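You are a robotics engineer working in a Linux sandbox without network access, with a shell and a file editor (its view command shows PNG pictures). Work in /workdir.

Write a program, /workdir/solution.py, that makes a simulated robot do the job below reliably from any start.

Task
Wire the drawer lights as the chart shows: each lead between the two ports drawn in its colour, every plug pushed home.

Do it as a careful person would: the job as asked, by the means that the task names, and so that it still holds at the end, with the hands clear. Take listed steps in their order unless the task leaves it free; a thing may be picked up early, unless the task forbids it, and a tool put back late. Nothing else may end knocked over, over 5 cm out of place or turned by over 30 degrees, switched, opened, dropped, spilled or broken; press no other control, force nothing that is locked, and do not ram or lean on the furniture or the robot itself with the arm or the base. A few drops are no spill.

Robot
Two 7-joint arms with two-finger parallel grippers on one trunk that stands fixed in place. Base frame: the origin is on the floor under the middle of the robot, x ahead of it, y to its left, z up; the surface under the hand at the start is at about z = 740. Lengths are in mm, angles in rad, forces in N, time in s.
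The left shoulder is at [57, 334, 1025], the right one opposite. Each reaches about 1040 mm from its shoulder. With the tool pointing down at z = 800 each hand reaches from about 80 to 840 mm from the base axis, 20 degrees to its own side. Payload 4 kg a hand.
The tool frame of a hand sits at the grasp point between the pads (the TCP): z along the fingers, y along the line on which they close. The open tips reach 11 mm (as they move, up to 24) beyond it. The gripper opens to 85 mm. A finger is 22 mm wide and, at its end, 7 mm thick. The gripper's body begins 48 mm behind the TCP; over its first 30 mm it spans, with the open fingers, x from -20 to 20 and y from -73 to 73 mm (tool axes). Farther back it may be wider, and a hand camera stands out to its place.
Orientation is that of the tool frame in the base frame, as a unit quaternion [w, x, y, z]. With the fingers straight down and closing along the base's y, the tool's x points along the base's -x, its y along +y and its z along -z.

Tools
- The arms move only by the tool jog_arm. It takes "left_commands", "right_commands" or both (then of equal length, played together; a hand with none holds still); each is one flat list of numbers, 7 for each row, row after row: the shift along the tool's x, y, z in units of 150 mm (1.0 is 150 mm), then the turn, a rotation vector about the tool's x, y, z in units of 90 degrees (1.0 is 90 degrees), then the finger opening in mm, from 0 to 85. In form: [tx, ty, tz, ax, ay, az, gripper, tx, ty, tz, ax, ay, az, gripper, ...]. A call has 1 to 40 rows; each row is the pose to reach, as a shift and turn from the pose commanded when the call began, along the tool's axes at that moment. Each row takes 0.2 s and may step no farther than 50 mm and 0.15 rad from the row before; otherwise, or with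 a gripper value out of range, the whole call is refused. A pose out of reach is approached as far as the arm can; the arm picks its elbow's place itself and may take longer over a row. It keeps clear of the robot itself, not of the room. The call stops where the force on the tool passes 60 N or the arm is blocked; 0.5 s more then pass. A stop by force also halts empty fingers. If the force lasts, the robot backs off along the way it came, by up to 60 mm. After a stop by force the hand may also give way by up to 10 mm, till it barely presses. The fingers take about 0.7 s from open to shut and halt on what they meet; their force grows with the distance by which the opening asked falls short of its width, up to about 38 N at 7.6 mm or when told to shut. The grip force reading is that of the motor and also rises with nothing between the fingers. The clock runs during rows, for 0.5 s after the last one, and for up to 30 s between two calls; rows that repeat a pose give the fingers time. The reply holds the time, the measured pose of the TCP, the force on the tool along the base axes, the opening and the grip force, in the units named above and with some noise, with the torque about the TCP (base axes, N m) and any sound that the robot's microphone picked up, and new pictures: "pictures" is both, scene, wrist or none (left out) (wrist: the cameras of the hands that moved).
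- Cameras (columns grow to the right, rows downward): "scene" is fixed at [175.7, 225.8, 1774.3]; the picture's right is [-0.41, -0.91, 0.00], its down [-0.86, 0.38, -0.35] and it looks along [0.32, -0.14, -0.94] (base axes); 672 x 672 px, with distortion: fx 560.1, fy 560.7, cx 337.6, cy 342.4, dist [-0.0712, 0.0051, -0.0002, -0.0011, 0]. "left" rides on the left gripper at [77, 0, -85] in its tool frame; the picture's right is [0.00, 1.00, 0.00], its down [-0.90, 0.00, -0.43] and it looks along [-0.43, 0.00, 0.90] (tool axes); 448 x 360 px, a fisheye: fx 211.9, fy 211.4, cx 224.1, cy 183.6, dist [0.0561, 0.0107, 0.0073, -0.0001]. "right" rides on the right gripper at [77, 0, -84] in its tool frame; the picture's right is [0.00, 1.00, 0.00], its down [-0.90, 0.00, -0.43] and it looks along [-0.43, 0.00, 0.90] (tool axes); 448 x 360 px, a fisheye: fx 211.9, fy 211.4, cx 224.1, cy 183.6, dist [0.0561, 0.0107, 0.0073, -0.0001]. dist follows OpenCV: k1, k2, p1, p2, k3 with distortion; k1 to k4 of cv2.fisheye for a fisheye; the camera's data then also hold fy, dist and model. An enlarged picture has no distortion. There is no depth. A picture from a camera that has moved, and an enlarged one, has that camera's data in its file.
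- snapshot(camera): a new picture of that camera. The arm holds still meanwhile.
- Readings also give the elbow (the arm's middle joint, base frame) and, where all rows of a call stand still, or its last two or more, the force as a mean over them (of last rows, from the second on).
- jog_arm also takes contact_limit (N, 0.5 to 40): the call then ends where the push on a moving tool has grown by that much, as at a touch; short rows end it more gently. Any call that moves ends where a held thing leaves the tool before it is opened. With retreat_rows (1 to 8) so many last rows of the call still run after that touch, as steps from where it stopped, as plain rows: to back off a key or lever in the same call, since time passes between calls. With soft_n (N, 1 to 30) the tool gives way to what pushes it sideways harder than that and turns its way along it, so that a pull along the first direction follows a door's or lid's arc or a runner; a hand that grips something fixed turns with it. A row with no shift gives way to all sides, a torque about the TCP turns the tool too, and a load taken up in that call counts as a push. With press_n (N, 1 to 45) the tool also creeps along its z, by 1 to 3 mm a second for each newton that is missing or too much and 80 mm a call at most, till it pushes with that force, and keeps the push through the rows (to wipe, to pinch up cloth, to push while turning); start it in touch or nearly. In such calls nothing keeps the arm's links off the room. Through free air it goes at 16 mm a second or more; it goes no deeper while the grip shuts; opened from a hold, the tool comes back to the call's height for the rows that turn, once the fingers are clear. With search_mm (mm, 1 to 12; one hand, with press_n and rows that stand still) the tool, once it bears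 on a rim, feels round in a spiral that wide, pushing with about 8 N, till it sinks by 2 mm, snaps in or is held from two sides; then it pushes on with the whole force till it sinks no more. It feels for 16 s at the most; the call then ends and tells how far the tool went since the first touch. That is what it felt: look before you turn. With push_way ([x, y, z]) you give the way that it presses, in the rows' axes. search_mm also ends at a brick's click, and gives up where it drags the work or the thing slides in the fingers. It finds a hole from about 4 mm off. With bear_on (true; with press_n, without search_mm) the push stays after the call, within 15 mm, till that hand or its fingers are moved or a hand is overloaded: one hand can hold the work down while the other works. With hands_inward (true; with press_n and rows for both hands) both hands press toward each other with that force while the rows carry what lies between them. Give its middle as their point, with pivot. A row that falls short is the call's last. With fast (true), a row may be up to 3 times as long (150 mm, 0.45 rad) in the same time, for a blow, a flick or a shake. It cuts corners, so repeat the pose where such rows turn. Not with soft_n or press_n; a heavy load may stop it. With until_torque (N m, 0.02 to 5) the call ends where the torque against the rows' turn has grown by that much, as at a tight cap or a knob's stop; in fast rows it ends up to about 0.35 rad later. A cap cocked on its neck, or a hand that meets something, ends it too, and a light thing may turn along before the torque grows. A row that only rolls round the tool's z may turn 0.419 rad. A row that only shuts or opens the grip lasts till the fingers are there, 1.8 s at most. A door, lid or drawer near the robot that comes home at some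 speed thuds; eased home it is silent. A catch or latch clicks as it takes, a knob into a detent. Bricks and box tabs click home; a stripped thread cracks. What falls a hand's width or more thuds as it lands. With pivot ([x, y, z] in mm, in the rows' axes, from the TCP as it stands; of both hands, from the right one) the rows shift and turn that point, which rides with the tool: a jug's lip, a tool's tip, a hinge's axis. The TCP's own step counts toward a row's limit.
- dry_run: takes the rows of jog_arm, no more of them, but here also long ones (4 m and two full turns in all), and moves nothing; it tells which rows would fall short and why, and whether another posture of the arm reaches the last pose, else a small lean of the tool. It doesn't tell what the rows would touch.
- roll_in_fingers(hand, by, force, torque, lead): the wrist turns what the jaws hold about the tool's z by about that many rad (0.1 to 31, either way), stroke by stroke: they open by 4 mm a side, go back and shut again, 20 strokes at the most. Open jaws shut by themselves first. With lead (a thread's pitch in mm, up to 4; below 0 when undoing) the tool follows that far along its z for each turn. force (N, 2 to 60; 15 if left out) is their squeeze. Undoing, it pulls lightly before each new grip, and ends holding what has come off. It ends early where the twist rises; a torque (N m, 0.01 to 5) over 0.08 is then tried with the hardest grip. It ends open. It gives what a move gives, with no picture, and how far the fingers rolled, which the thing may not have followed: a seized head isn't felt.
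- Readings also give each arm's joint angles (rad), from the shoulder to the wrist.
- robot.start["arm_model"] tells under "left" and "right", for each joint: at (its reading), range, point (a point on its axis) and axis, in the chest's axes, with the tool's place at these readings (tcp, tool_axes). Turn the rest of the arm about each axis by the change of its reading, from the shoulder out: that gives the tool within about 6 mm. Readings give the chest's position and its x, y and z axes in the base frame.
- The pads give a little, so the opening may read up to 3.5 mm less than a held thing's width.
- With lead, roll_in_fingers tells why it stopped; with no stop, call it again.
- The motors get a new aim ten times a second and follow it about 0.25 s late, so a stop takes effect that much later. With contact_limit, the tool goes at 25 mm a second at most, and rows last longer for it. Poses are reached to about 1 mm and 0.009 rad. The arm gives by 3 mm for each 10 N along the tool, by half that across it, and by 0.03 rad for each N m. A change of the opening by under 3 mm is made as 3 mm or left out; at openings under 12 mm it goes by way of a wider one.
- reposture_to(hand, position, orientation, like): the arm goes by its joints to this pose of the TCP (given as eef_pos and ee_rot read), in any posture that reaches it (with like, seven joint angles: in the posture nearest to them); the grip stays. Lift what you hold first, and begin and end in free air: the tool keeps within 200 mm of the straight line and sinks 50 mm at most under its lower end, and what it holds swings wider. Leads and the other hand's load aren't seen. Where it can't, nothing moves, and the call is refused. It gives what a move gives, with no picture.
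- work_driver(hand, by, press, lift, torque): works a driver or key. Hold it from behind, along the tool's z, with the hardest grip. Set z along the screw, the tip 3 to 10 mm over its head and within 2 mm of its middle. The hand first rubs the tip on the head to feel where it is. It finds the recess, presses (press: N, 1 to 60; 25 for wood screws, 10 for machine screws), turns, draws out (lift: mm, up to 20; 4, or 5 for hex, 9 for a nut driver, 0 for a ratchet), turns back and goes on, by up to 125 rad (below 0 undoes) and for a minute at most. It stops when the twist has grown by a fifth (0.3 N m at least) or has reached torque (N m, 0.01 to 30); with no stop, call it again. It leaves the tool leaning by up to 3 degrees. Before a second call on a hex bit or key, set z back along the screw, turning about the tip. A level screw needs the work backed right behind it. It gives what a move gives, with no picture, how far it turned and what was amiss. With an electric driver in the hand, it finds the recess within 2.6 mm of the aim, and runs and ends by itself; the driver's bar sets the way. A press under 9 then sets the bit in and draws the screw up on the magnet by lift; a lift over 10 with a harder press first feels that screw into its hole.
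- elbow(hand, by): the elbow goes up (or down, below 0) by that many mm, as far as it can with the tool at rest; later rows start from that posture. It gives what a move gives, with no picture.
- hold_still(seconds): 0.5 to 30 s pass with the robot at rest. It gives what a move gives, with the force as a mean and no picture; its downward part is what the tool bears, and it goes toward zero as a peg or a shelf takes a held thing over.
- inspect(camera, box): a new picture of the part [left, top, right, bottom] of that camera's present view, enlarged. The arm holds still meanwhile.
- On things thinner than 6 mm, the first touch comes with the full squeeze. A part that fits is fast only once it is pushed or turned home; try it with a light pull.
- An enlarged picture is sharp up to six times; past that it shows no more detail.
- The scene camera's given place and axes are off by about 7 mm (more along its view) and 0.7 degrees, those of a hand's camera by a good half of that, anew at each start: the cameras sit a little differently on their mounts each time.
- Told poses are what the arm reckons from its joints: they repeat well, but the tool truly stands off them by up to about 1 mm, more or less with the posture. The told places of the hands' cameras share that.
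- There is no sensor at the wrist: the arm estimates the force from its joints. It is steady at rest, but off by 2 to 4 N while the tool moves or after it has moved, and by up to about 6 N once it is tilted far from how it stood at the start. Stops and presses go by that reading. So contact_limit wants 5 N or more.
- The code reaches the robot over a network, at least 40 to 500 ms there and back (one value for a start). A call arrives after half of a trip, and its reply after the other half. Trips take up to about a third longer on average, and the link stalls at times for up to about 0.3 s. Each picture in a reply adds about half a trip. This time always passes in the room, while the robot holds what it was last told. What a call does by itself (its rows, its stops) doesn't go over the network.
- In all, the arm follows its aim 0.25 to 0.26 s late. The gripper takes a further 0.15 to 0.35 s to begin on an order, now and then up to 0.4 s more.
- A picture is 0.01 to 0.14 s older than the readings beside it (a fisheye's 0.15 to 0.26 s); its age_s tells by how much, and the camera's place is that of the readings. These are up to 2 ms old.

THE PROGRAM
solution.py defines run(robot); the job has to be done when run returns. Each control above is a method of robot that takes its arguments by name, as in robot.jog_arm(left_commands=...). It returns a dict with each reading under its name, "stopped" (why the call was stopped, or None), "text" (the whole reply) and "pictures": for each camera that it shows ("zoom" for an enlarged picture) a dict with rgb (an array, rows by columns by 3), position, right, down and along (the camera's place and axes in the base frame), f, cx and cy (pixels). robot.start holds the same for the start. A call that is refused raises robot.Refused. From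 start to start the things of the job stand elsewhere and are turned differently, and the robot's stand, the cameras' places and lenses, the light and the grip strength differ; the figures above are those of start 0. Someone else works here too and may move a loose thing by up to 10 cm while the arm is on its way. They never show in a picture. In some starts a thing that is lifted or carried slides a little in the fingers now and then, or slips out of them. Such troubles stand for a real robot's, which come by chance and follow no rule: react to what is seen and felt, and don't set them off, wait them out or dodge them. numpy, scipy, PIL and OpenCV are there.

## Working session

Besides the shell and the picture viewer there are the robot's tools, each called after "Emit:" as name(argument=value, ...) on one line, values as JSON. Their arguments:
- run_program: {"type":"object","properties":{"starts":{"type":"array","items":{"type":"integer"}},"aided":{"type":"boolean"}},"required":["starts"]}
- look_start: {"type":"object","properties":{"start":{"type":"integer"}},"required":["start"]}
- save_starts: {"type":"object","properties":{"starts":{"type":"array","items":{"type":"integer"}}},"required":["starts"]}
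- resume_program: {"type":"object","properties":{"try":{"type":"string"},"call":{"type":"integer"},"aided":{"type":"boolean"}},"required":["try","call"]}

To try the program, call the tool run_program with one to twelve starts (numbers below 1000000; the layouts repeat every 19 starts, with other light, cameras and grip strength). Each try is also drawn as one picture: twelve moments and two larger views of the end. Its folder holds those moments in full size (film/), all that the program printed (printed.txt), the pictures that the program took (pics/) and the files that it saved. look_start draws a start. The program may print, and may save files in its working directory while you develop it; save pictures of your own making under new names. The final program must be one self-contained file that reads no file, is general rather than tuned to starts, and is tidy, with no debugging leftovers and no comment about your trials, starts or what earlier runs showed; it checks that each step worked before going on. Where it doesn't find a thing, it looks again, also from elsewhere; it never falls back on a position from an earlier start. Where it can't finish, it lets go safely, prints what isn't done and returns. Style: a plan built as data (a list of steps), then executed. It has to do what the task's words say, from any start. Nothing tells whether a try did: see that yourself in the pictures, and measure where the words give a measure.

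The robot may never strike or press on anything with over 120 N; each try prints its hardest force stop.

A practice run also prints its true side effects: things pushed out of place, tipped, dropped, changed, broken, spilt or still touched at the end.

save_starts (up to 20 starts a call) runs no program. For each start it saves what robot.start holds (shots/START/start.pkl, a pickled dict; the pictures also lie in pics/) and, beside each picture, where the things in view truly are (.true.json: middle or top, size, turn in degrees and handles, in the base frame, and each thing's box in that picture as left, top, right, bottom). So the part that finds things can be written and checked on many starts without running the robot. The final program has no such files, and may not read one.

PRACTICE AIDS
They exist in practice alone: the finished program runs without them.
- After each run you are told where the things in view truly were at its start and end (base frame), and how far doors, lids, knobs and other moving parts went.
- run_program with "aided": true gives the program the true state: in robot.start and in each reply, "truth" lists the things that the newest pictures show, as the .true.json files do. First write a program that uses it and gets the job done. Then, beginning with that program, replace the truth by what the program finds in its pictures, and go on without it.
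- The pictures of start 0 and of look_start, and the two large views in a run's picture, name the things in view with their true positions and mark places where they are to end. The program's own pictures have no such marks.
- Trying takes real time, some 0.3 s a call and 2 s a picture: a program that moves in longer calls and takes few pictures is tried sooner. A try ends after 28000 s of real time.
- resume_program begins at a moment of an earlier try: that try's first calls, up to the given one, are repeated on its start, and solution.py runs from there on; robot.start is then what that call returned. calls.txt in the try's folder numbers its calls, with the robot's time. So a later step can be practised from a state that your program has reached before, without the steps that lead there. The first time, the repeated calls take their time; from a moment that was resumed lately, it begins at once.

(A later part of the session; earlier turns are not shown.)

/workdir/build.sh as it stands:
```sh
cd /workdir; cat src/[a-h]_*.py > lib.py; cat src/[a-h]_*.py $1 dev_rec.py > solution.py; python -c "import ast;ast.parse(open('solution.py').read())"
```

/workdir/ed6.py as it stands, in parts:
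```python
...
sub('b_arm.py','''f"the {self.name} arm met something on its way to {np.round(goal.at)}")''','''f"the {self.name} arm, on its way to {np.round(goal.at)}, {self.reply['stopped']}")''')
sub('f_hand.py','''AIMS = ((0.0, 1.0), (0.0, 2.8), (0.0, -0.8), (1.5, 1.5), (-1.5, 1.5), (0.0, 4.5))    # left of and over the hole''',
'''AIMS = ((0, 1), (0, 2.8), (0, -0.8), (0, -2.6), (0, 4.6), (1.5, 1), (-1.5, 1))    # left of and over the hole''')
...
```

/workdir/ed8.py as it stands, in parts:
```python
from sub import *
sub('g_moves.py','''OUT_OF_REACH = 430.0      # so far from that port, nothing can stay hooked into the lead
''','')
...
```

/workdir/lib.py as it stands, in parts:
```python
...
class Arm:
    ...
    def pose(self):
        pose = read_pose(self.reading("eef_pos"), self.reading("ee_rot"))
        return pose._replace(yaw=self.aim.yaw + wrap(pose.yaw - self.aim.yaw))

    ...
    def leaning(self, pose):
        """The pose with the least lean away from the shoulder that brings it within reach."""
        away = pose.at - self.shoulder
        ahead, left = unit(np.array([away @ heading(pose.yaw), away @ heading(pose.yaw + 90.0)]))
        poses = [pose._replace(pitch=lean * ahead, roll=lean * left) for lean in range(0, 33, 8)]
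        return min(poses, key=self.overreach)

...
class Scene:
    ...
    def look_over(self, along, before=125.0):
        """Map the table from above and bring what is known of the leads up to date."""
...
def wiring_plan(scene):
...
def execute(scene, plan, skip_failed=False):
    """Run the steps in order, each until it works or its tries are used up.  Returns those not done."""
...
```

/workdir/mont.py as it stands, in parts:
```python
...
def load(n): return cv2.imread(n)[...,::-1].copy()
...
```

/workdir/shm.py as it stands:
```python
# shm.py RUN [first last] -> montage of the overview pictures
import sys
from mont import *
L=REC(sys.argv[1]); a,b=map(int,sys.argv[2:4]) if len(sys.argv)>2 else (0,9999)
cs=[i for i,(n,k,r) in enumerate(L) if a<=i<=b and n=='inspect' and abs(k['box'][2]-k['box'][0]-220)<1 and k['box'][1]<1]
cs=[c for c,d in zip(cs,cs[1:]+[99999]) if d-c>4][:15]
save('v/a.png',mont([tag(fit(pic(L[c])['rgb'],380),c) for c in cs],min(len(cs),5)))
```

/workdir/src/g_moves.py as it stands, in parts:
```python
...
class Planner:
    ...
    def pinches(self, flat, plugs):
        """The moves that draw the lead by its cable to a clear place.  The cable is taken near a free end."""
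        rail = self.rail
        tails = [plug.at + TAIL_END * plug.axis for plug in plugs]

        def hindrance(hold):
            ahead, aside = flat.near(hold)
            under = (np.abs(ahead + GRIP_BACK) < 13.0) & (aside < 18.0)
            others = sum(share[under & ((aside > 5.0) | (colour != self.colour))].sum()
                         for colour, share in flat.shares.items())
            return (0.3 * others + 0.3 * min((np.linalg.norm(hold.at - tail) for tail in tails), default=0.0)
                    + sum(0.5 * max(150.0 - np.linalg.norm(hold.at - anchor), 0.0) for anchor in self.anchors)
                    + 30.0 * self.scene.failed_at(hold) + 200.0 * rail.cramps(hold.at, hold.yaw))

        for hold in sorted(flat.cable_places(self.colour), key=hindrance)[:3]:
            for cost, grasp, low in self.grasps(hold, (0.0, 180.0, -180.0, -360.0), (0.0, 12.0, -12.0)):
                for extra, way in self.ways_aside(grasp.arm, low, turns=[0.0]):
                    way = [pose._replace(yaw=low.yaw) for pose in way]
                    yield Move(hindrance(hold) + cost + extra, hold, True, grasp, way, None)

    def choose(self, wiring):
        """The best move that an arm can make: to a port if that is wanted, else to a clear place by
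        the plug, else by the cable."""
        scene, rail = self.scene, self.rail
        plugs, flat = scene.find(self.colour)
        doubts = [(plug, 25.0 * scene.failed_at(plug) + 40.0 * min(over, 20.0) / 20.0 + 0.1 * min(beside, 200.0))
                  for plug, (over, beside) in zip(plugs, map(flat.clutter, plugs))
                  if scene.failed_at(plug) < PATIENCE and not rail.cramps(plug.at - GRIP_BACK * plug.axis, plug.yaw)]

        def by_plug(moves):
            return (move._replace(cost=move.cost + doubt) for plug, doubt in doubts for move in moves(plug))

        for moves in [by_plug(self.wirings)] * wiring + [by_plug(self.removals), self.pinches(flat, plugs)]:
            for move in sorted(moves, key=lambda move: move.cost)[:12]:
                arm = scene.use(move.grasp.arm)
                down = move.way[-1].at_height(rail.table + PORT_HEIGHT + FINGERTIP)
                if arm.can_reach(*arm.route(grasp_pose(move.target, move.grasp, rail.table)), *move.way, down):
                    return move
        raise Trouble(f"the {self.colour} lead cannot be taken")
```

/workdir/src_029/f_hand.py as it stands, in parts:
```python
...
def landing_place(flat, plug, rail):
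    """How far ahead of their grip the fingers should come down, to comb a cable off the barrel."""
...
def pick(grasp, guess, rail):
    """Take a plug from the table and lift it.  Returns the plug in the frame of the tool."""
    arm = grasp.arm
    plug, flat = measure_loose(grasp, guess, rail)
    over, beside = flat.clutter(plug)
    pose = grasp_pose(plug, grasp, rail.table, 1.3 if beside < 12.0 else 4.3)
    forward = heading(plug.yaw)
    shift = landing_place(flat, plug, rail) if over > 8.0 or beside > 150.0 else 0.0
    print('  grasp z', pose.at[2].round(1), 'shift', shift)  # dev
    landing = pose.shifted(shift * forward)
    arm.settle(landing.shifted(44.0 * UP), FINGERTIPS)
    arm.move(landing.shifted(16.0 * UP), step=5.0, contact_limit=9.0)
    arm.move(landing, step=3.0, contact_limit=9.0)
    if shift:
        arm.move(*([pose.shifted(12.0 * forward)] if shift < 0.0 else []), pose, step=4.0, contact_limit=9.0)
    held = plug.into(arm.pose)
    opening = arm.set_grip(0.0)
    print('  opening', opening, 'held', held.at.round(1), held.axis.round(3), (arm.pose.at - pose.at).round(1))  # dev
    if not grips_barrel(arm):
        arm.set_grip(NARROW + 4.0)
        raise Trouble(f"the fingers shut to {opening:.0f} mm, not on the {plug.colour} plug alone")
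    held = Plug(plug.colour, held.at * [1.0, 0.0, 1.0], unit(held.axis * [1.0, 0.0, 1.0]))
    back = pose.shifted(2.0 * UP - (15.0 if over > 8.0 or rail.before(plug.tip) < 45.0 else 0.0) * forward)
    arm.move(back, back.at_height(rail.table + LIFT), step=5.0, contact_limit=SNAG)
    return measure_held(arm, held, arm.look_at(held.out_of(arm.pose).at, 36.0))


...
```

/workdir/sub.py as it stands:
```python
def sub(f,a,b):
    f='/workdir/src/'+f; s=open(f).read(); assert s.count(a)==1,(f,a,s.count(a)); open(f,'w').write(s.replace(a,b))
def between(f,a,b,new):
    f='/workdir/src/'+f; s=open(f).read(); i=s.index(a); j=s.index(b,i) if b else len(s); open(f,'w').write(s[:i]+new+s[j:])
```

```bash
cd /workdir; python shm.py 032_start30 0 300; cut -c1-200 runs/032_start30/dev.txt
```

```text
[1] STEP the first black plug
[4]  find green -274 [(534.0, -183.0, -60, 1.21, 0.0, 283.0), (549.0, -176.0, -50, 1.2, 0.0, 277.0), (514.0, -110.0, 100, 0.91, 0.0, 0.0)]
[5]  take green  [ 549. -176.  746.] right [-50.   0.   0.] port None cost 27 clock 684.7 [(547.0, -173.0, 1190.0, -50.0, 0.0, 0.0), (625.0, -362.0, 1190.0, -0.0, 16.0, -1.0), (625.0, -362.0, 820.0, -
[8]   first [ 548.3 -177.9  746.3] -50.8 0.97 guess [ 549. -176.  746.] -50
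[11]   plug [ 548.3 -177.4  747.8] -52.4 -5.2 0.99 [  0. 285.] over table 1.5
[11]   grasp z 768.3 shift 27.0
[16]   opening 12.9 held [-3.2 -0.8 20.3] [-0.996 -0.002  0.093] [ 0.4  0.5 -0.3]
[19]   in hand [-3.6 -0.3 20.3] [-0.996  0.004  0.094] tip [-25.1  -0.2  22.4] 1.0 12.9
[21]   carried True [ 625. -362.  819.] [0.2, 0.2, 0.5] 12.9
[23]   laid down [ 624. -362.  768.] 0
[31]   home? black [-1.1 -0.  -0. ] 0.21
[34]   home? black [-1.  -0.1 -0. ] 0.21
[37]  find black -150 [(552.0, -253.0, -80, 1.13, 0.0, 0.0), (535.0, -160.0, 130, 1.06, 0.0, 69.0), (535.0, -143.0, 70, 0.98, 0.0, 52.0), (546.0, -189.0, -70, 0.91, 0.0, 0.0), (548.0, -289.0, -130, 0.
[38]  take black  [ 552. -253.  746.] right [-80.   0.   0.] port 11 cost 0 clock 780.6 [(551.0, -250.0, 1190.0, -80.0, 0.0, 0.0), (540.0, -313.0, 1190.0, -0.0, 0.0, 0.0), (540.0, -313.0, 1060.0, -0.0
[41]   first [ 548.2 -246.6  746.3] -82.3 0.41 guess [ 552. -253.  746.] -80
[44]   plug [ 548.9 -247.4  747.1] -81.3 -0.3 0.38 [0. 0.] over table 0.8
[44] the first black plug: the black plug could not be measured
[49]  find black -206 [(551.0, -251.0, -80, 1.11, 0.0, 0.0), (535.0, -160.0, 130, 1.07, 0.0, 67.0), (535.0, -144.0, 70, 1.04, 0.0, 59.0), (547.0, -289.0, -130, 0.9, 0.0, 2.0), (546.0, -189.0, -70, 0.8
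[50]  take black  [ 535. -144.  746.] right [70.  0.  0.] port 11 cost 6 clock 804.5 [(534.0, -147.0, 1190.0, 70.0, 0.0, -0.0), (540.0, -313.0, 1190.0, -0.0, 0.0, 0.0), (540.0, -313.0, 1060.0, -0.0, 0
[53] the first black plug: no black plug lies where it was seen
[56]  find black -205 [(552.0, -253.0, -80, 1.12, 0.0, 0.0), (544.0, -174.0, 90, 1.05, 0.0, 43.0), (535.0, -145.0, 70, 1.02, 0.0, 58.0), (548.0, -289.0, -130, 0.91, 0.0, 4.0)]
[57]  take black  [ 544. -174.  746.] right [90.  0.  0.] port 11 cost 6 clock 815.3 [(544.0, -177.0, 1190.0, 90.0, 0.0, -0.0), (540.0, -313.0, 1190.0, -0.0, 0.0, 0.0), (540.0, -313.0, 1060.0, -0.0, 0
[60] the first black plug: no black plug lies where it was seen
[63]  find black -213 [(551.0, -251.0, -80, 1.12, 0.0, 0.0), (535.0, -144.0, 70, 1.04, 0.0, 58.0), (544.0, -174.0, 90, 1.03, 0.0, 44.0), (548.0, -289.0, -130, 0.88, 0.0, 6.0)]
[64]  take black  [ 551. -251.  746.] right [-80.   0.   0.] port 11 cost 25 clock 827.1 [(550.0, -248.0, 1190.0, -80.0, -0.0, 0.0), (540.0, -313.0, 1190.0, -0.0, 0.0, 0.0), (540.0, -313.0, 1060.0, -0
[67]   first [ 548.3 -246.8  746.3] -82.1 0.44 guess [ 551. -251.  746.] -80
[70]   plug [ 548.9 -247.1  747.2] -81.1 -0.2 0.37 [0. 0.] over table 0.9
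[70]   grasp z 765.3 shift 0.0
[76]   opening 2.8 held [-3.3 -0.5 18.6] [-1.     0.001 -0.001] [ 0.4  0.3 -0.2]
[77] the first black plug: the fingers shut to 3 mm, not on the black plug alone
[82]  find black -251 [(540.0, -142.0, 90, 1.07, 0.0, 33.0), (551.0, -257.0, -80, 1.02, 0.0, 0.0), (541.0, -179.0, -60, 0.99, 0.0, 9.0), (544.0, -217.0, 100, 0.88, 0.0, 0.0), (546.0, -291.0, -130, 0.8
[83]  take black  [ 541. -179.  746.] right [-60.   0.   0.] port 13 cost 25 clock 864.7 [(539.0, -176.0, 1190.0, -60.0, 0.0, 0.0), (555.0, -117.0, 1190.0, -0.0, 7.0, 3.0), (555.0, -117.0, 1060.0, -0.
[86] the first black plug: no black plug lies where it was seen
[89]  find black -142 [(554.0, -271.0, -80, 1.04, 0.0, 0.0), (543.0, -172.0, 90, 1.01, 0.0, 31.0), (538.0, -139.0, 60, 1.0, 0.0, 43.0), (544.0, -227.0, 110, 0.87, 0.0, 0.0)]
[92]  find black -30 [(543.0, -172.0, 90, 1.03, 0.0, 25.0), (532.0, -153.0, 120, 0.92, 0.0, 68.0)]
[95]  find black -272 [(540.0, -141.0, 100, 1.13, 0.0, 62.0), (533.0, -163.0, 120, 1.09, 0.0, 56.0), (551.0, -256.0, -80, 1.03, 0.0, 0.0), (543.0, -220.0, 110, 0.88, 0.0, 0.0), (546.0, -291.0, -130, 0
[96]  take black  [ 540. -141.  746.] right [100.   0.   0.] port 13 cost 34 clock 883.9 [(540.0, -144.0, 1190.0, 100.0, 2.0, -8.0), (555.0, -117.0, 1190.0, -0.0, 7.0, 3.0), (555.0, -117.0, 1060.0, -0
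[99]   first [ 541.1 -143.1  746.3] 97.1 0.93 guess [ 540. -141.  746.] 100
[102]   plug [ 540.7 -143.7  747.6] 98.2 2.9 0.82 [ 0. 80.] over table 1.3
[102]   grasp z 768.3 shift 0.0
[106] the first black plug: stopped in row 6 (right hand): the force on the tool changed by as much as was asked
[111]  find black -152 [(549.0, -248.0, -80, 1.09, 0.0, 0.0), (542.0, -171.0, 90, 1.08, 0.0, 39.0), (536.0, -141.0, 60, 0.96, 0.0, 60.0), (546.0, -289.0, -130, 0.87, 0.0, 12.0)]
[123] the first black plug: the black lead cannot be taken
[126]  find black -210 [(549.0, -249.0, -80, 1.08, 0.0, 0.0), (535.0, -143.0, 70, 1.07, 0.0, 48.0), (542.0, -171.0, 90, 1.03, 0.0, 43.0), (545.0, -291.0, -130, 0.87, 0.0, 8.0)]
[138] the first black plug: the black lead cannot be taken
[141]  find black -196 [(549.0, -249.0, -80, 1.07, 0.0, 0.0), (535.0, -143.0, 70, 1.07, 0.0, 48.0), (542.0, -171.0, 90, 1.03, 0.0, 42.0), (546.0, -290.0, -130, 0.87, 0.0, 14.0)]
[153] the first black plug: the black lead cannot be taken
[156]  find black -196 [(549.0, -249.0, -80, 1.09, 0.0, 0.0), (536.0, -141.0, 60, 1.07, 0.0, 62.0), (542.0, -172.0, 90, 1.02, 0.0, 34.0), (546.0, -290.0, -130, 0.88, 0.0, 14.0)]
[168] the first black plug: the black lead cannot be taken
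[171]  find black -195 [(549.0, -249.0, -80, 1.07, 0.0, 0.0), (535.0, -143.0, 70, 1.06, 0.0, 43.0), (542.0, -171.0, 90, 1.01, 0.0, 41.0), (546.0, -290.0, -130, 0.87, 0.0, 14.0)]
[183] the first black plug: the black lead cannot be taken
[186]  find black -196 [(549.0, -249.0, -80, 1.08, 0.0, 0.0), (535.0, -143.0, 70, 1.04, 0.0, 46.0), (542.0, -171.0, 90, 1.02, 0.0, 40.0), (546.0, -290.0, -130, 0.86, 0.0, 14.0)]
[198] the first black plug: the black lead cannot be taken
[201]  find black -249 [(536.0, -143.0, 70, 1.09, 0.0, 33.0), (549.0, -250.0, -80, 1.07, 0.0, 0.0), (541.0, -179.0, -50, 1.02, 0.0, 38.0)]
[213] the first black plug: the black lead cannot be taken
[216]  find black -196 [(549.0, -249.0, -80, 1.1, 0.0, 0.0), (536.0, -140.0, 60, 1.05, 0.0, 61.0), (542.0, -171.0, 90, 1.0, 0.0, 37.0), (545.0, -290.0, -130, 0.87, 0.0, 8.0), (532.0, -167.0, 120, 0.86
[228] the first black plug: the black lead cannot be taken
```

View /workdir/v/a.png

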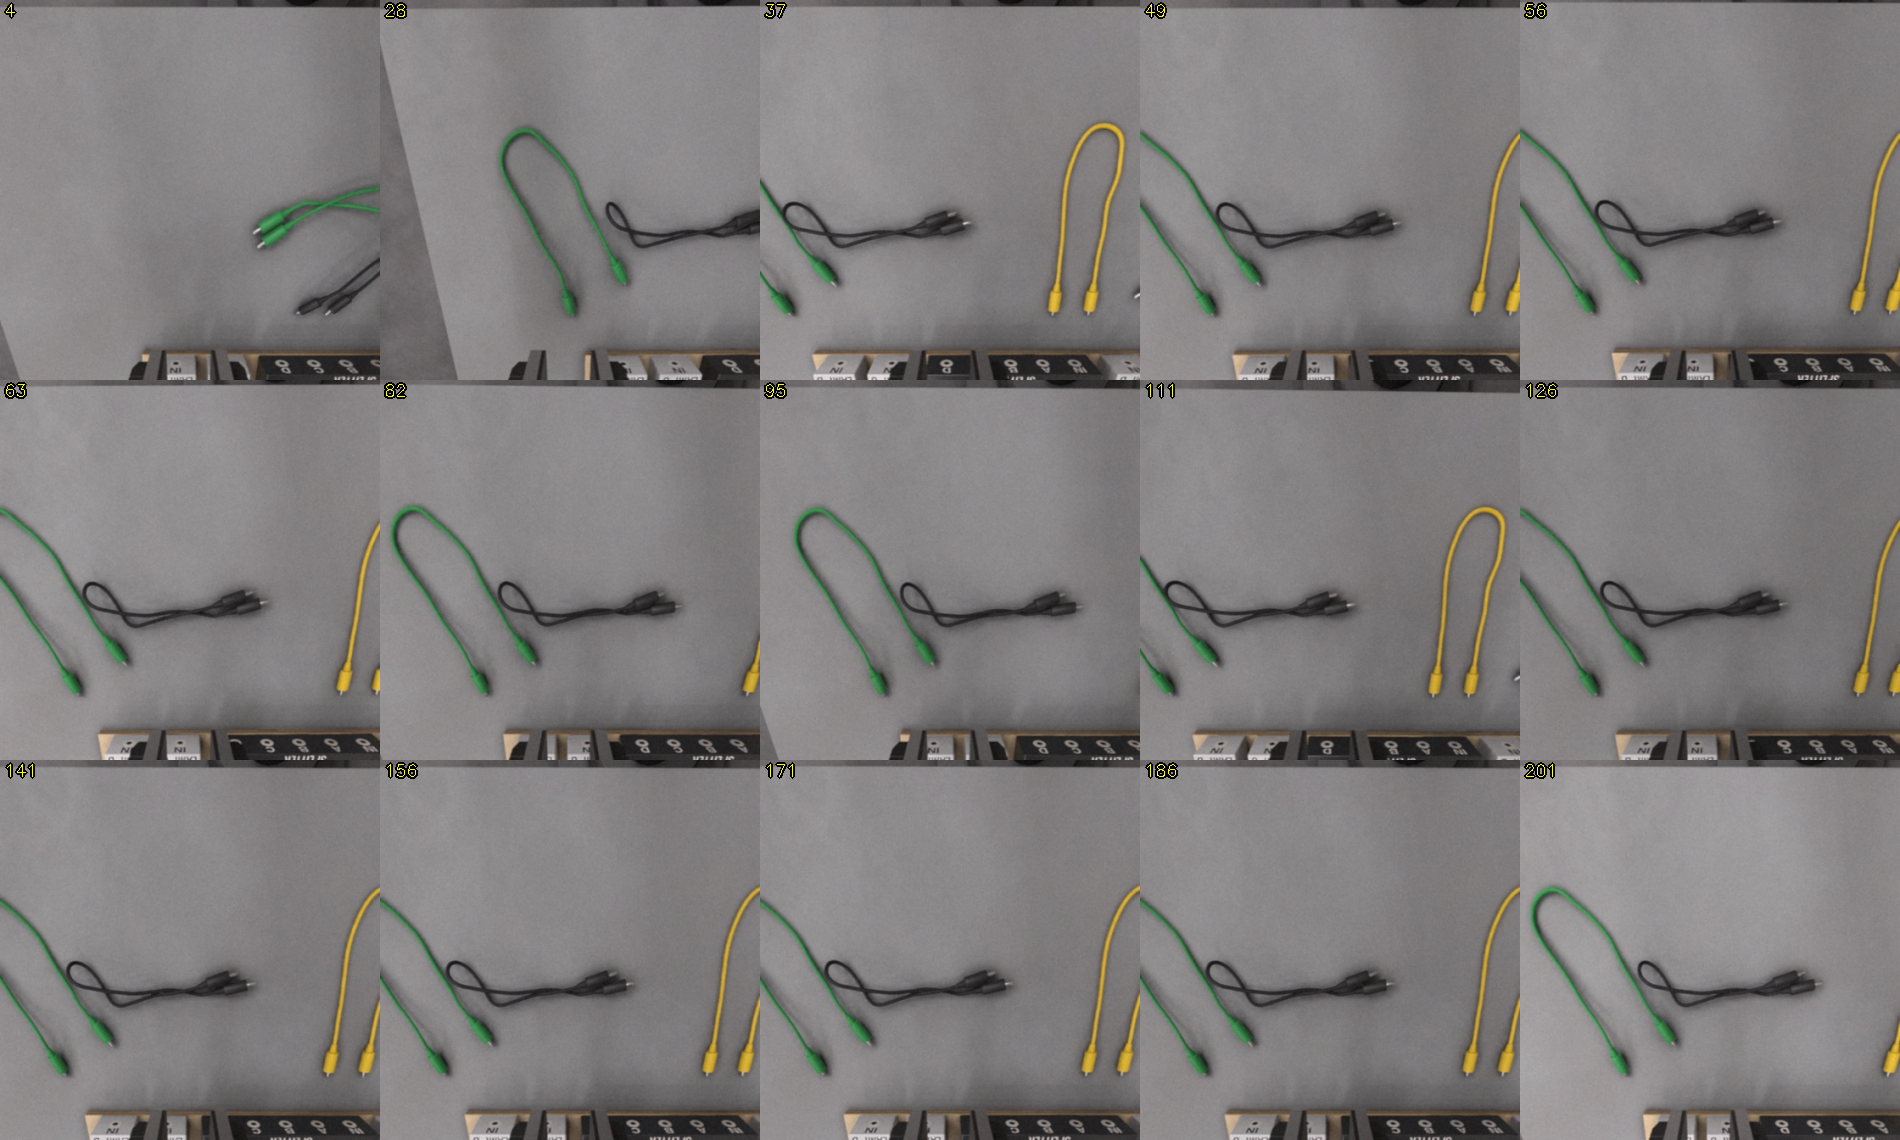

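```bash
cd /workdir; python - <<'EOF'
import pickle
log=pickle.load(open('runs/032_start30/rec.pkl','rb'))
for i in list(range(106,124)):
    n,kw,r=log[i]
    if n=='dry_run': print(i,n,list(kw),len(list(kw.values())[0])//7,(r.get('text') or r.get('refused'))[:420].replace('\n',' | '))
    else: print(i,n,r.get('right_eef_pos'),r.get('right_joint angles'))
EOF
cat t14.py | head -30
```

```text
106 jog_arm [541.4, -146.3, 777.1] [-0.187, 1.112, -1.073, 1.571, -2.082, -1.129, 0.595]
107 jog_arm [541.0, -145.3, 777.2] [-0.185, 1.11, -1.072, 1.573, -2.084, -1.127, 0.585]
108 jog_arm [542.3, -146.3, 979.4] [-0.209, 0.853, -1.243, 1.316, -2.346, -1.501, 0.78]
109 jog_arm [579.8, -151.8, 985.6] [-0.065, 0.761, -0.843, 1.159, -2.601, -1.445, -0.689]
110 hold_still [579.7, -152.0, 985.5] [-0.065, 0.761, -0.843, 1.159, -2.601, -1.445, -0.688]
111 inspect None None
112 dry_run ['right_commands'] 12 right hand would fall short: row 8 (row 8: joint 5, 6 at its end (1 is at the shoulder); short by 29.0 mm and 0.087 rad; another posture of the arm reaches the last pose)
113 dry_run ['right_commands'] 13 right hand would fall short: row 9 (row 9: joint 6 at its end (1 is at the shoulder); short by 36.0 mm and 0.14 rad; another posture of the arm reaches the last pose)
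114 dry_run ['right_commands'] 12 right hand would fall short: row 8 (row 8: joint 5, 6 at its end (1 is at the shoulder); short by 27.0 mm and 0.087 rad; another posture of the arm reaches the last pose)
115 dry_run ['right_commands'] 13 right hand would fall short: row 9 (row 9: joint 6 at its end (1 is at the shoulder); short by 36.0 mm and 0.14 rad; another posture of the arm reaches the last pose)
116 dry_run ['right_commands'] 12 right hand would fall short: row 8 (row 8: joint 5, 6 at its end (1 is at the shoulder); short by 27.0 mm and 0.087 rad; another posture of the arm reaches the last pose)
117 dry_run ['right_commands'] 13 right hand would fall short: row 9 (row 9: joint 6 at its end (1 is at the shoulder); short by 36.0 mm and 0.14 rad; another posture of the arm reaches the last pose)
118 dry_run ['right_commands'] 13 right hand would fall short: row 9 (row 9: joint 5, 6 at its end (1 is at the shoulder); short by 28.0 mm and 0.087 rad; another posture of the arm reaches the last pose)
119 dry_run ['right_commands'] 13 right hand would fall short: row 9 (row 9: joint 5, 6 at its end (1 is at the shoulder); short by 29.0 mm and 0.087 rad; another posture of the arm reaches the last pose)
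120 dry_run ['right_commands'] 13 right hand would fall short: row 9 (row 9: joint 6 at its end (1 is at the shoulder); short by 36.0 mm and 0.14 rad; another posture of the arm reaches the last pose)
121 dry_run ['right_commands'] 13 right hand would fall short: row 9 (row 9: joint 6 at its end (1 is at the shoulder); short by 37.0 mm and 0.14 rad; another posture of the arm reaches the last pose)
122 dry_run ['right_commands'] 13 right hand would fall short: row 9 (row 9: joint 5, 6 at its end (1 is at the shoulder); short by 27.0 mm and 0.087 rad; another posture of the arm reaches the last pose)
123 dry_run ['right_commands'] 13 right hand would fall short: row 9 (row 9: joint 5, 6 at its end (1 is at the shoulder); short by 29.0 mm and 0.087 rad; another posture of the arm reaches the last pose)
from lib import *
import re,glob,sys,types,pickle,base64
from scipy.spatial import cKDTree
exec(open('dev_rec.py').read().split('_JOB=[]')[0]); _JOB=[]
robot=types.SimpleNamespace(Refused=Exception,hold_still=lambda **k:None)
def state(S,c): return _load(base64.b64encode(S[c]),robot)
if __name__=='__main__':
  for d in sorted(glob.glob('runs/02[12]_start*')):
    S=pickle.load(open(d+'/states.pkl','rb')); lines=open(d+'/dev.txt').read().splitlines()
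    takes=[(int(l[1:l.find(']')]),l.split()[2],'port None' in l) for l in lines if re.match(r'\[\d+\]  take',l)]
    for (c0,col,aside),(c1,col1,a1) in zip(takes,takes[1:]):
        if aside or col!=col1: continue
        A,B=state(S,c0),state(S,c1)
        if A.rail.anchors_of(col) or len(B.rail.anchors_of(col))!=1: continue
        own=cKDTree(B.cables[col][:,:2]); out=[]
        for o in COLOURS:
            if o==col or B.rail.anchors_of(o) or not len(B.cables[o]): continue
            P=B.cables[o][:,:2]; new=cKDTree(A.cables[o][:,:2]).query(P)[0]>20 if len(A.cables[o]) else np.ones(len(P),bool)
            touch=own.query(P)[0]<6
            if new.sum()>40: out.append((o,len(P),'new',int(new.sum()),'touch',int(touch.sum()),int((touch&new).sum())))
        if out: print(d[5:],c1,col,out)
```

```bash
cd /workdir; cat > ed10.py <<'EOF'
from sub import *
sub('g_moves.py','''                    way = [pose._replace(yaw=low.yaw) for pose in way]
''','''                    way = [grasp.arm.leaning(pose._replace(yaw=low.yaw)) for pose in way]
''')
sub('g_moves.py','''        for moves in [by_plug(self.wirings)] * wiring + [by_plug(self.removals), self.pinches(flat, plugs)]:
            for move in sorted(moves, key=lambda move: move.cost)[:12]:
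''','''        beyond = {}
        for moves in [by_plug(self.wirings)] * wiring + [by_plug(self.removals), self.pinches(flat, plugs)]:
            for move in sorted(moves, key=lambda move: move.cost)[:12]:
''')
sub('g_moves.py','''                    return move
        raise Trouble''','''                    return move
                beyond[tuple(move.target.at)] = move.target
        scene.failures += beyond.values()
        raise Trouble''')
sub('f_hand.py','''    shift = landing_place(flat, plug, rail) if over > 8.0 or beside > 150.0 else 0.0
''','''    crowded = over > 8.0 or beside > (50.0 if plug.colour == "black" else 150.0)
    shift = landing_place(flat, plug, rail) if crowded else 0.0
''')
EOF
python ed10.py; cat > e11.py <<'EOF'
def experiment(scene):
    plan=[s for s in wiring_plan(scene) if 'black' in s.what][:3]
    execute(scene,plan[1:3],skip_failed=True)
    scene.look_over(-200.0)
EOF
python -c "
import pickle;s=pickle.load(open('runs/032_start30/states.pkl','rb'));print([k for k in s if 100<k<126])"; sh resume.sh 032_start30 108 e11.py; python lint.py; sed -n 394,398p runs/032_start30/calls.txt; python calls.py 032_start30 106 110 | cut -c1-120
```

```text
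[101, 102, 103, 104, 105, 106, 107, 108, 109, 110, 123, 124, 125]
undefined []
unused ['_', '__init__']
long []
394 901.0 s jog_arm
395 902.8 s jog_arm
396 911.7 s jog_arm
397 915.3 s jog_arm
398 916.8 s hold_still
106 jog_arm r 7 {'contact_limit': 9.0} 901.0 [541.4, -146.3, 777.1] F [1.0, -0.1, 0.9] op 20.0  stopped in row 6 (right 
107 jog_arm r 3 {} 902.8 [541.0, -145.3, 777.2] F [1.0, 0.2, -0.1] op 23.9   
108 jog_arm r 14 {'contact_limit': 9.0} 911.7 [542.3, -146.3, 979.4] F [0.9, 0.4, -1.7] op 23.9   
109 jog_arm r 14 {} 915.3 [579.8, -151.8, 985.6] F [0.0, -0.5, 0.6] op 20.0   
110 hold_still r 0 {'seconds': 0.7} 916.8 [579.7, -152.0, 985.5] F [-0.1, -0.4, 0.5] op 20.0   
```

Emit:
resume_program(try="032_start30", call=396, aided=false)

```text
start 30: the program ran to its end; ended at 1157 s after 96 calls; force stops 0; side effects: none; picture: runs/033_start30/film.png
truly, at the start (base frame, mm): orange lead middle [550.0, 182.0, 744.0]; orange plug middle [653.0, 218.0, 746.0], turned -83.0 degrees; orange plug middle [660.0, 175.0, 746.0], turned -85.0 degrees; red lead middle [477.0, 434.0, 743.0]; red plug middle [582.0, 465.0, 746.0], turned -86.0 degrees; red plug middle [585.0, 419.0, 746.0], turned -86.0 degrees; yellow lead middle [522.0, 3.0, 743.0]; yellow plug middle [628.0, 31.0, 746.0], turned -87.0 degrees; yellow plug middle [630.0, -15.0, 746.0], turned -87.0 degrees; blue lead middle [483.0, 296.0, 743.0]; blue plug middle [591.0, 308.0, 746.0], turned -96.0 degrees; blue plug middle [586.0, 262.0, 746.0], turned -96.0 degrees; green lead middle [504.0, -256.0, 745.0]; green plug middle [616.0, -282.0, 746.0], turned -114.0 degrees; green plug middle [576.0, -337.0, 746.0], turned -122.0 degrees; purple lead middle [539.0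, 136.0, 744.0]
truly, at the end (base frame, mm): orange lead middle [588.0, 439.0, 756.0]; orange plug middle [692.0, 475.0, 774.0], turned -90.0 degrees; orange plug middle [692.0, 400.0, 774.0], turned -90.0 degrees; red lead middle [517.0, 541.0, 743.0]; red plug middle [616.0, 592.0, 747.0], turned -75.0 degrees; red plug middle [628.0, 536.0, 747.0], turned -79.0 degrees; yellow lead middle [521.0, 5.0, 743.0]; yellow plug middle [628.0, 31.0, 746.0], turned -87.0 degrees; yellow plug middle [628.0, -15.0, 747.0], turned -88.0 degrees; blue lead middle [483.0, 296.0, 743.0]; blue plug middle [591.0, 308.0, 746.0], turned -96.0 degrees; blue plug middle [586.0, 262.0, 747.0], turned -96.0 degrees; green lead middle [517.0, -380.0, 747.0]; green plug middle [590.0, -301.0, 748.0], turned -60.0 degrees; green plug middle [629.0, -362.0, 749.0], turned -79.0 degrees; purple lead middle [554.0, 199.0, 743.0]
```

```bash
cd /workdir; python shm.py 033_start30 0 300; cut -c1-260 runs/033_start30/dev.txt
```

```text
[1] STEP the first black plug
[4]  find black -152 [(549.0, -249.0, -80, 1.12, 0.0, 0.0), (542.0, -171.0, 90, 1.06, 0.0, 37.0), (537.0, -140.0, 60, 0.96, 0.0, 51.0), (546.0, -289.0, -130, 0.88, 0.0, 9.0)]
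[5]  take black cable [ 543. -200.  746.] right [-88.   0.   0.] port None cost 3 clock 918.2 [(543.0, -203.0, 1190.0, -88.0, -0.0, 0.0), (625.0, -222.0, 1190.0, -88.0, -3.0, 16.0), (625.0, -222.0, 820.0, -88.0, -0.0, 0.0)]
[10]   pinch [ 543. -200.  746.] 92 0.0 [-0.3 -0.3 -0.3]
[11]   opening 3.2
[13]   carried True [ 624. -223.  820.] [0.1, -0.8, 1.7] 3.2
[15]   laid down [ 624. -222.  768.] -89
[20] the first black plug: the lead had to be moved to a better place first
[23]  find black -163 [(607.0, -163.0, 130, 1.17, 0.0, 15.0), (634.0, -207.0, 100, 1.04, 0.0, 0.0), (626.0, -171.0, -10, 0.95, 0.0, 64.0)]
[24]  take black  [ 634. -207.  746.] right [100.   0.   0.] port 13 cost 2 clock 993.9 [(575.0, -209.0, 1190.0, 100.0, 1.0, -8.0), (555.0, -117.0, 1190.0, -0.0, 7.0, 3.0), (555.0, -117.0, 1060.0, -0.0, 0.0, 0.0), (654.0, -292.0, 870.0, -0.0, 0.0, 0.0)]
[27] the first black plug: no black plug lies where it was seen
[30]  find black -163 [(607.0, -162.0, 130, 1.13, 0.0, 3.0), (635.0, -209.0, 100, 1.02, 0.0, 0.0), (631.0, -176.0, -30, 0.89, 0.0, 65.0)]
[31]  take black  [ 607. -162.  746.] right [130.   0.   0.] port 13 cost 6 clock 1005.9 [(575.0, -165.0, 1190.0, 130.0, -3.0, -7.0), (555.0, -117.0, 1190.0, -0.0, 7.0, 3.0), (555.0, -117.0, 1060.0, -0.0, 0.0, 0.0), (654.0, -292.0, 870.0, -0.0, 0.0, 0.0)]
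[34]   first [ 607.2 -164.6  746.3] 122.2 0.99 guess [ 607. -162.  746.] 130
[37]   plug [ 607.2 -164.8  746.6] 122.2 0.3 0.95 [ 0. 40.] over table 0.3
[37]   grasp z 768.3 shift 0.0
[41]   opening 12.9 held [-3.4 -0.7 22.4] [-1.    -0.     0.006] [-0.4 -0.7  0.6]
[44]   in hand [-3.  -0.1 22.4] [-1.     0.     0.006] tip [-24.6  -0.1  22.6] 1.0 12.9
[46]   carried True [ 654. -293.  870.] [0.3, 0.5, 0.0] 12.9
[49]   in hand [-3.5 -0.1 22.4] [-1.     0.002  0.006] tip [-25.1  -0.1  22.5] 1.0 12.9
[49]   hole off [-0.   -0.34 -0.24] [0.83]
[51]   push 14.0 tip [ 4.   0.3 -0.9] [-11.3, -0.9, 1.7] [ 0.  -0.1 -0.2]  1077.1
[52]   push 20.0 tip [ 8.1  0.1 -0.9] [-14.3, -1.0, 2.6] [ 0.  -0.3 -0.2] heard: snap 1078.7
[53]   eased [ 8.2  0.1 -0.9] [-0.1, 0.1, -3.0]
[57]   home? black [-0.4 -0.   0. ] 0.92
[60] STEP the second black plug
[63]  find black -107 [(506.0, -108.0, 110, 1.32, 0.0, 0.0)]
[64]  take black  [ 506. -108.  746.] right [110.   0.   0.] port 11 cost 3 clock 1094.7 [(654.0, -153.0, 870.0, -0.0, 0.0, 0.0)]
[67]   first [ 504.5 -107.7  746.3] 113.0 1.0 guess [ 506. -108.  746.] 110
[70]   plug [ 504.4 -107.9  746.7] 113.1 0.4 1.0 [0. 0.] over table 0.4
[70]   grasp z 765.3 shift 0.0
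[76]   opening 12.9 held [-3.  -0.4 18.8] [-1.    -0.004  0.001] [-0.2 -0.1  0. ]
[79]   in hand [-3.4 -0.6 18.8] [-1.     0.001  0.001] tip [-25.   -0.6  18.8] 1.0 12.9
[80]   carried True [ 654. -152.  870.] [0.8, 0.7, 0.3] 12.9
[83]   in hand [-3.8 -0.4 18.7] [-1.  0.  0.] tip [-25.4  -0.4  18.8] 0.63 12.9
[83]   hole off [-0.   -0.32  0.11] [0.84]
[87]   push 14.0 tip [ 5.5  0.1 -1.2] [-8.5, -2.1, 2.0] [-0.3 -0.5 -0.2]  1142.5
[88]   push 20.0 tip [ 9.8 -0.1 -1.3] [-15.5, -3.7, 4.2] [-0.3 -0.6 -0.3] heard: snap 1144.3
[89]   eased [ 9.8 -0.1 -1.2] [0.2, -0.1, 0.0]
[93]   home? black [ 0.7 -0.1  0. ] 0.99
```

View /workdir/v/a.png

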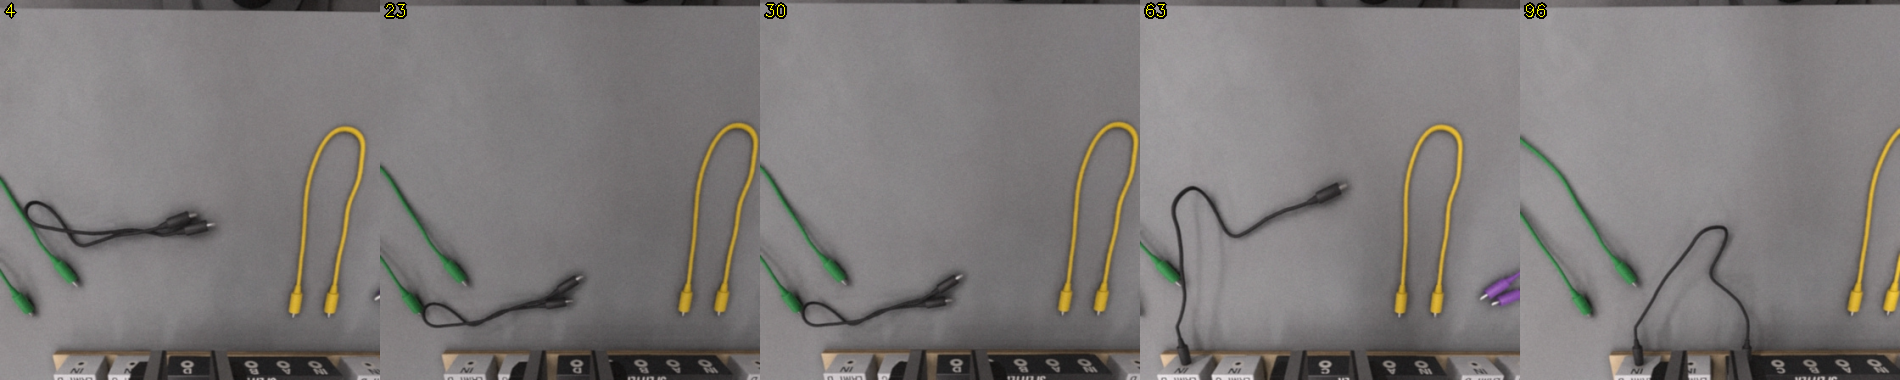

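```bash
cd /workdir; python - <<'EOF'
from sub import *
between('a_head.py','The hand cameras are calibrated','Lengths are','''The hand cameras are calibrated on the ports of the rail, the chart is read, and a plan (a list of
steps) is made from it.  For each lead, the loose leads that it would trap are put aside.  It is then
hoisted clear of the others by one plug and let down before its ports.  Each of its plugs is measured
in the fingers, aimed at its port, pushed home and checked.  At the end every port is checked again.

''')
EOF
cat > final.sh <<'EOF'
cd /workdir; cat src/[a-h]_*.py | grep -v '# dev$' > solution.py; python lint.py solution.py
EOF
cp -r src src_034; sh build.sh; python lint.py; grep -c STATE solution.py
```

```text
undefined []
unused ['_', '__init__']
long []
1
```

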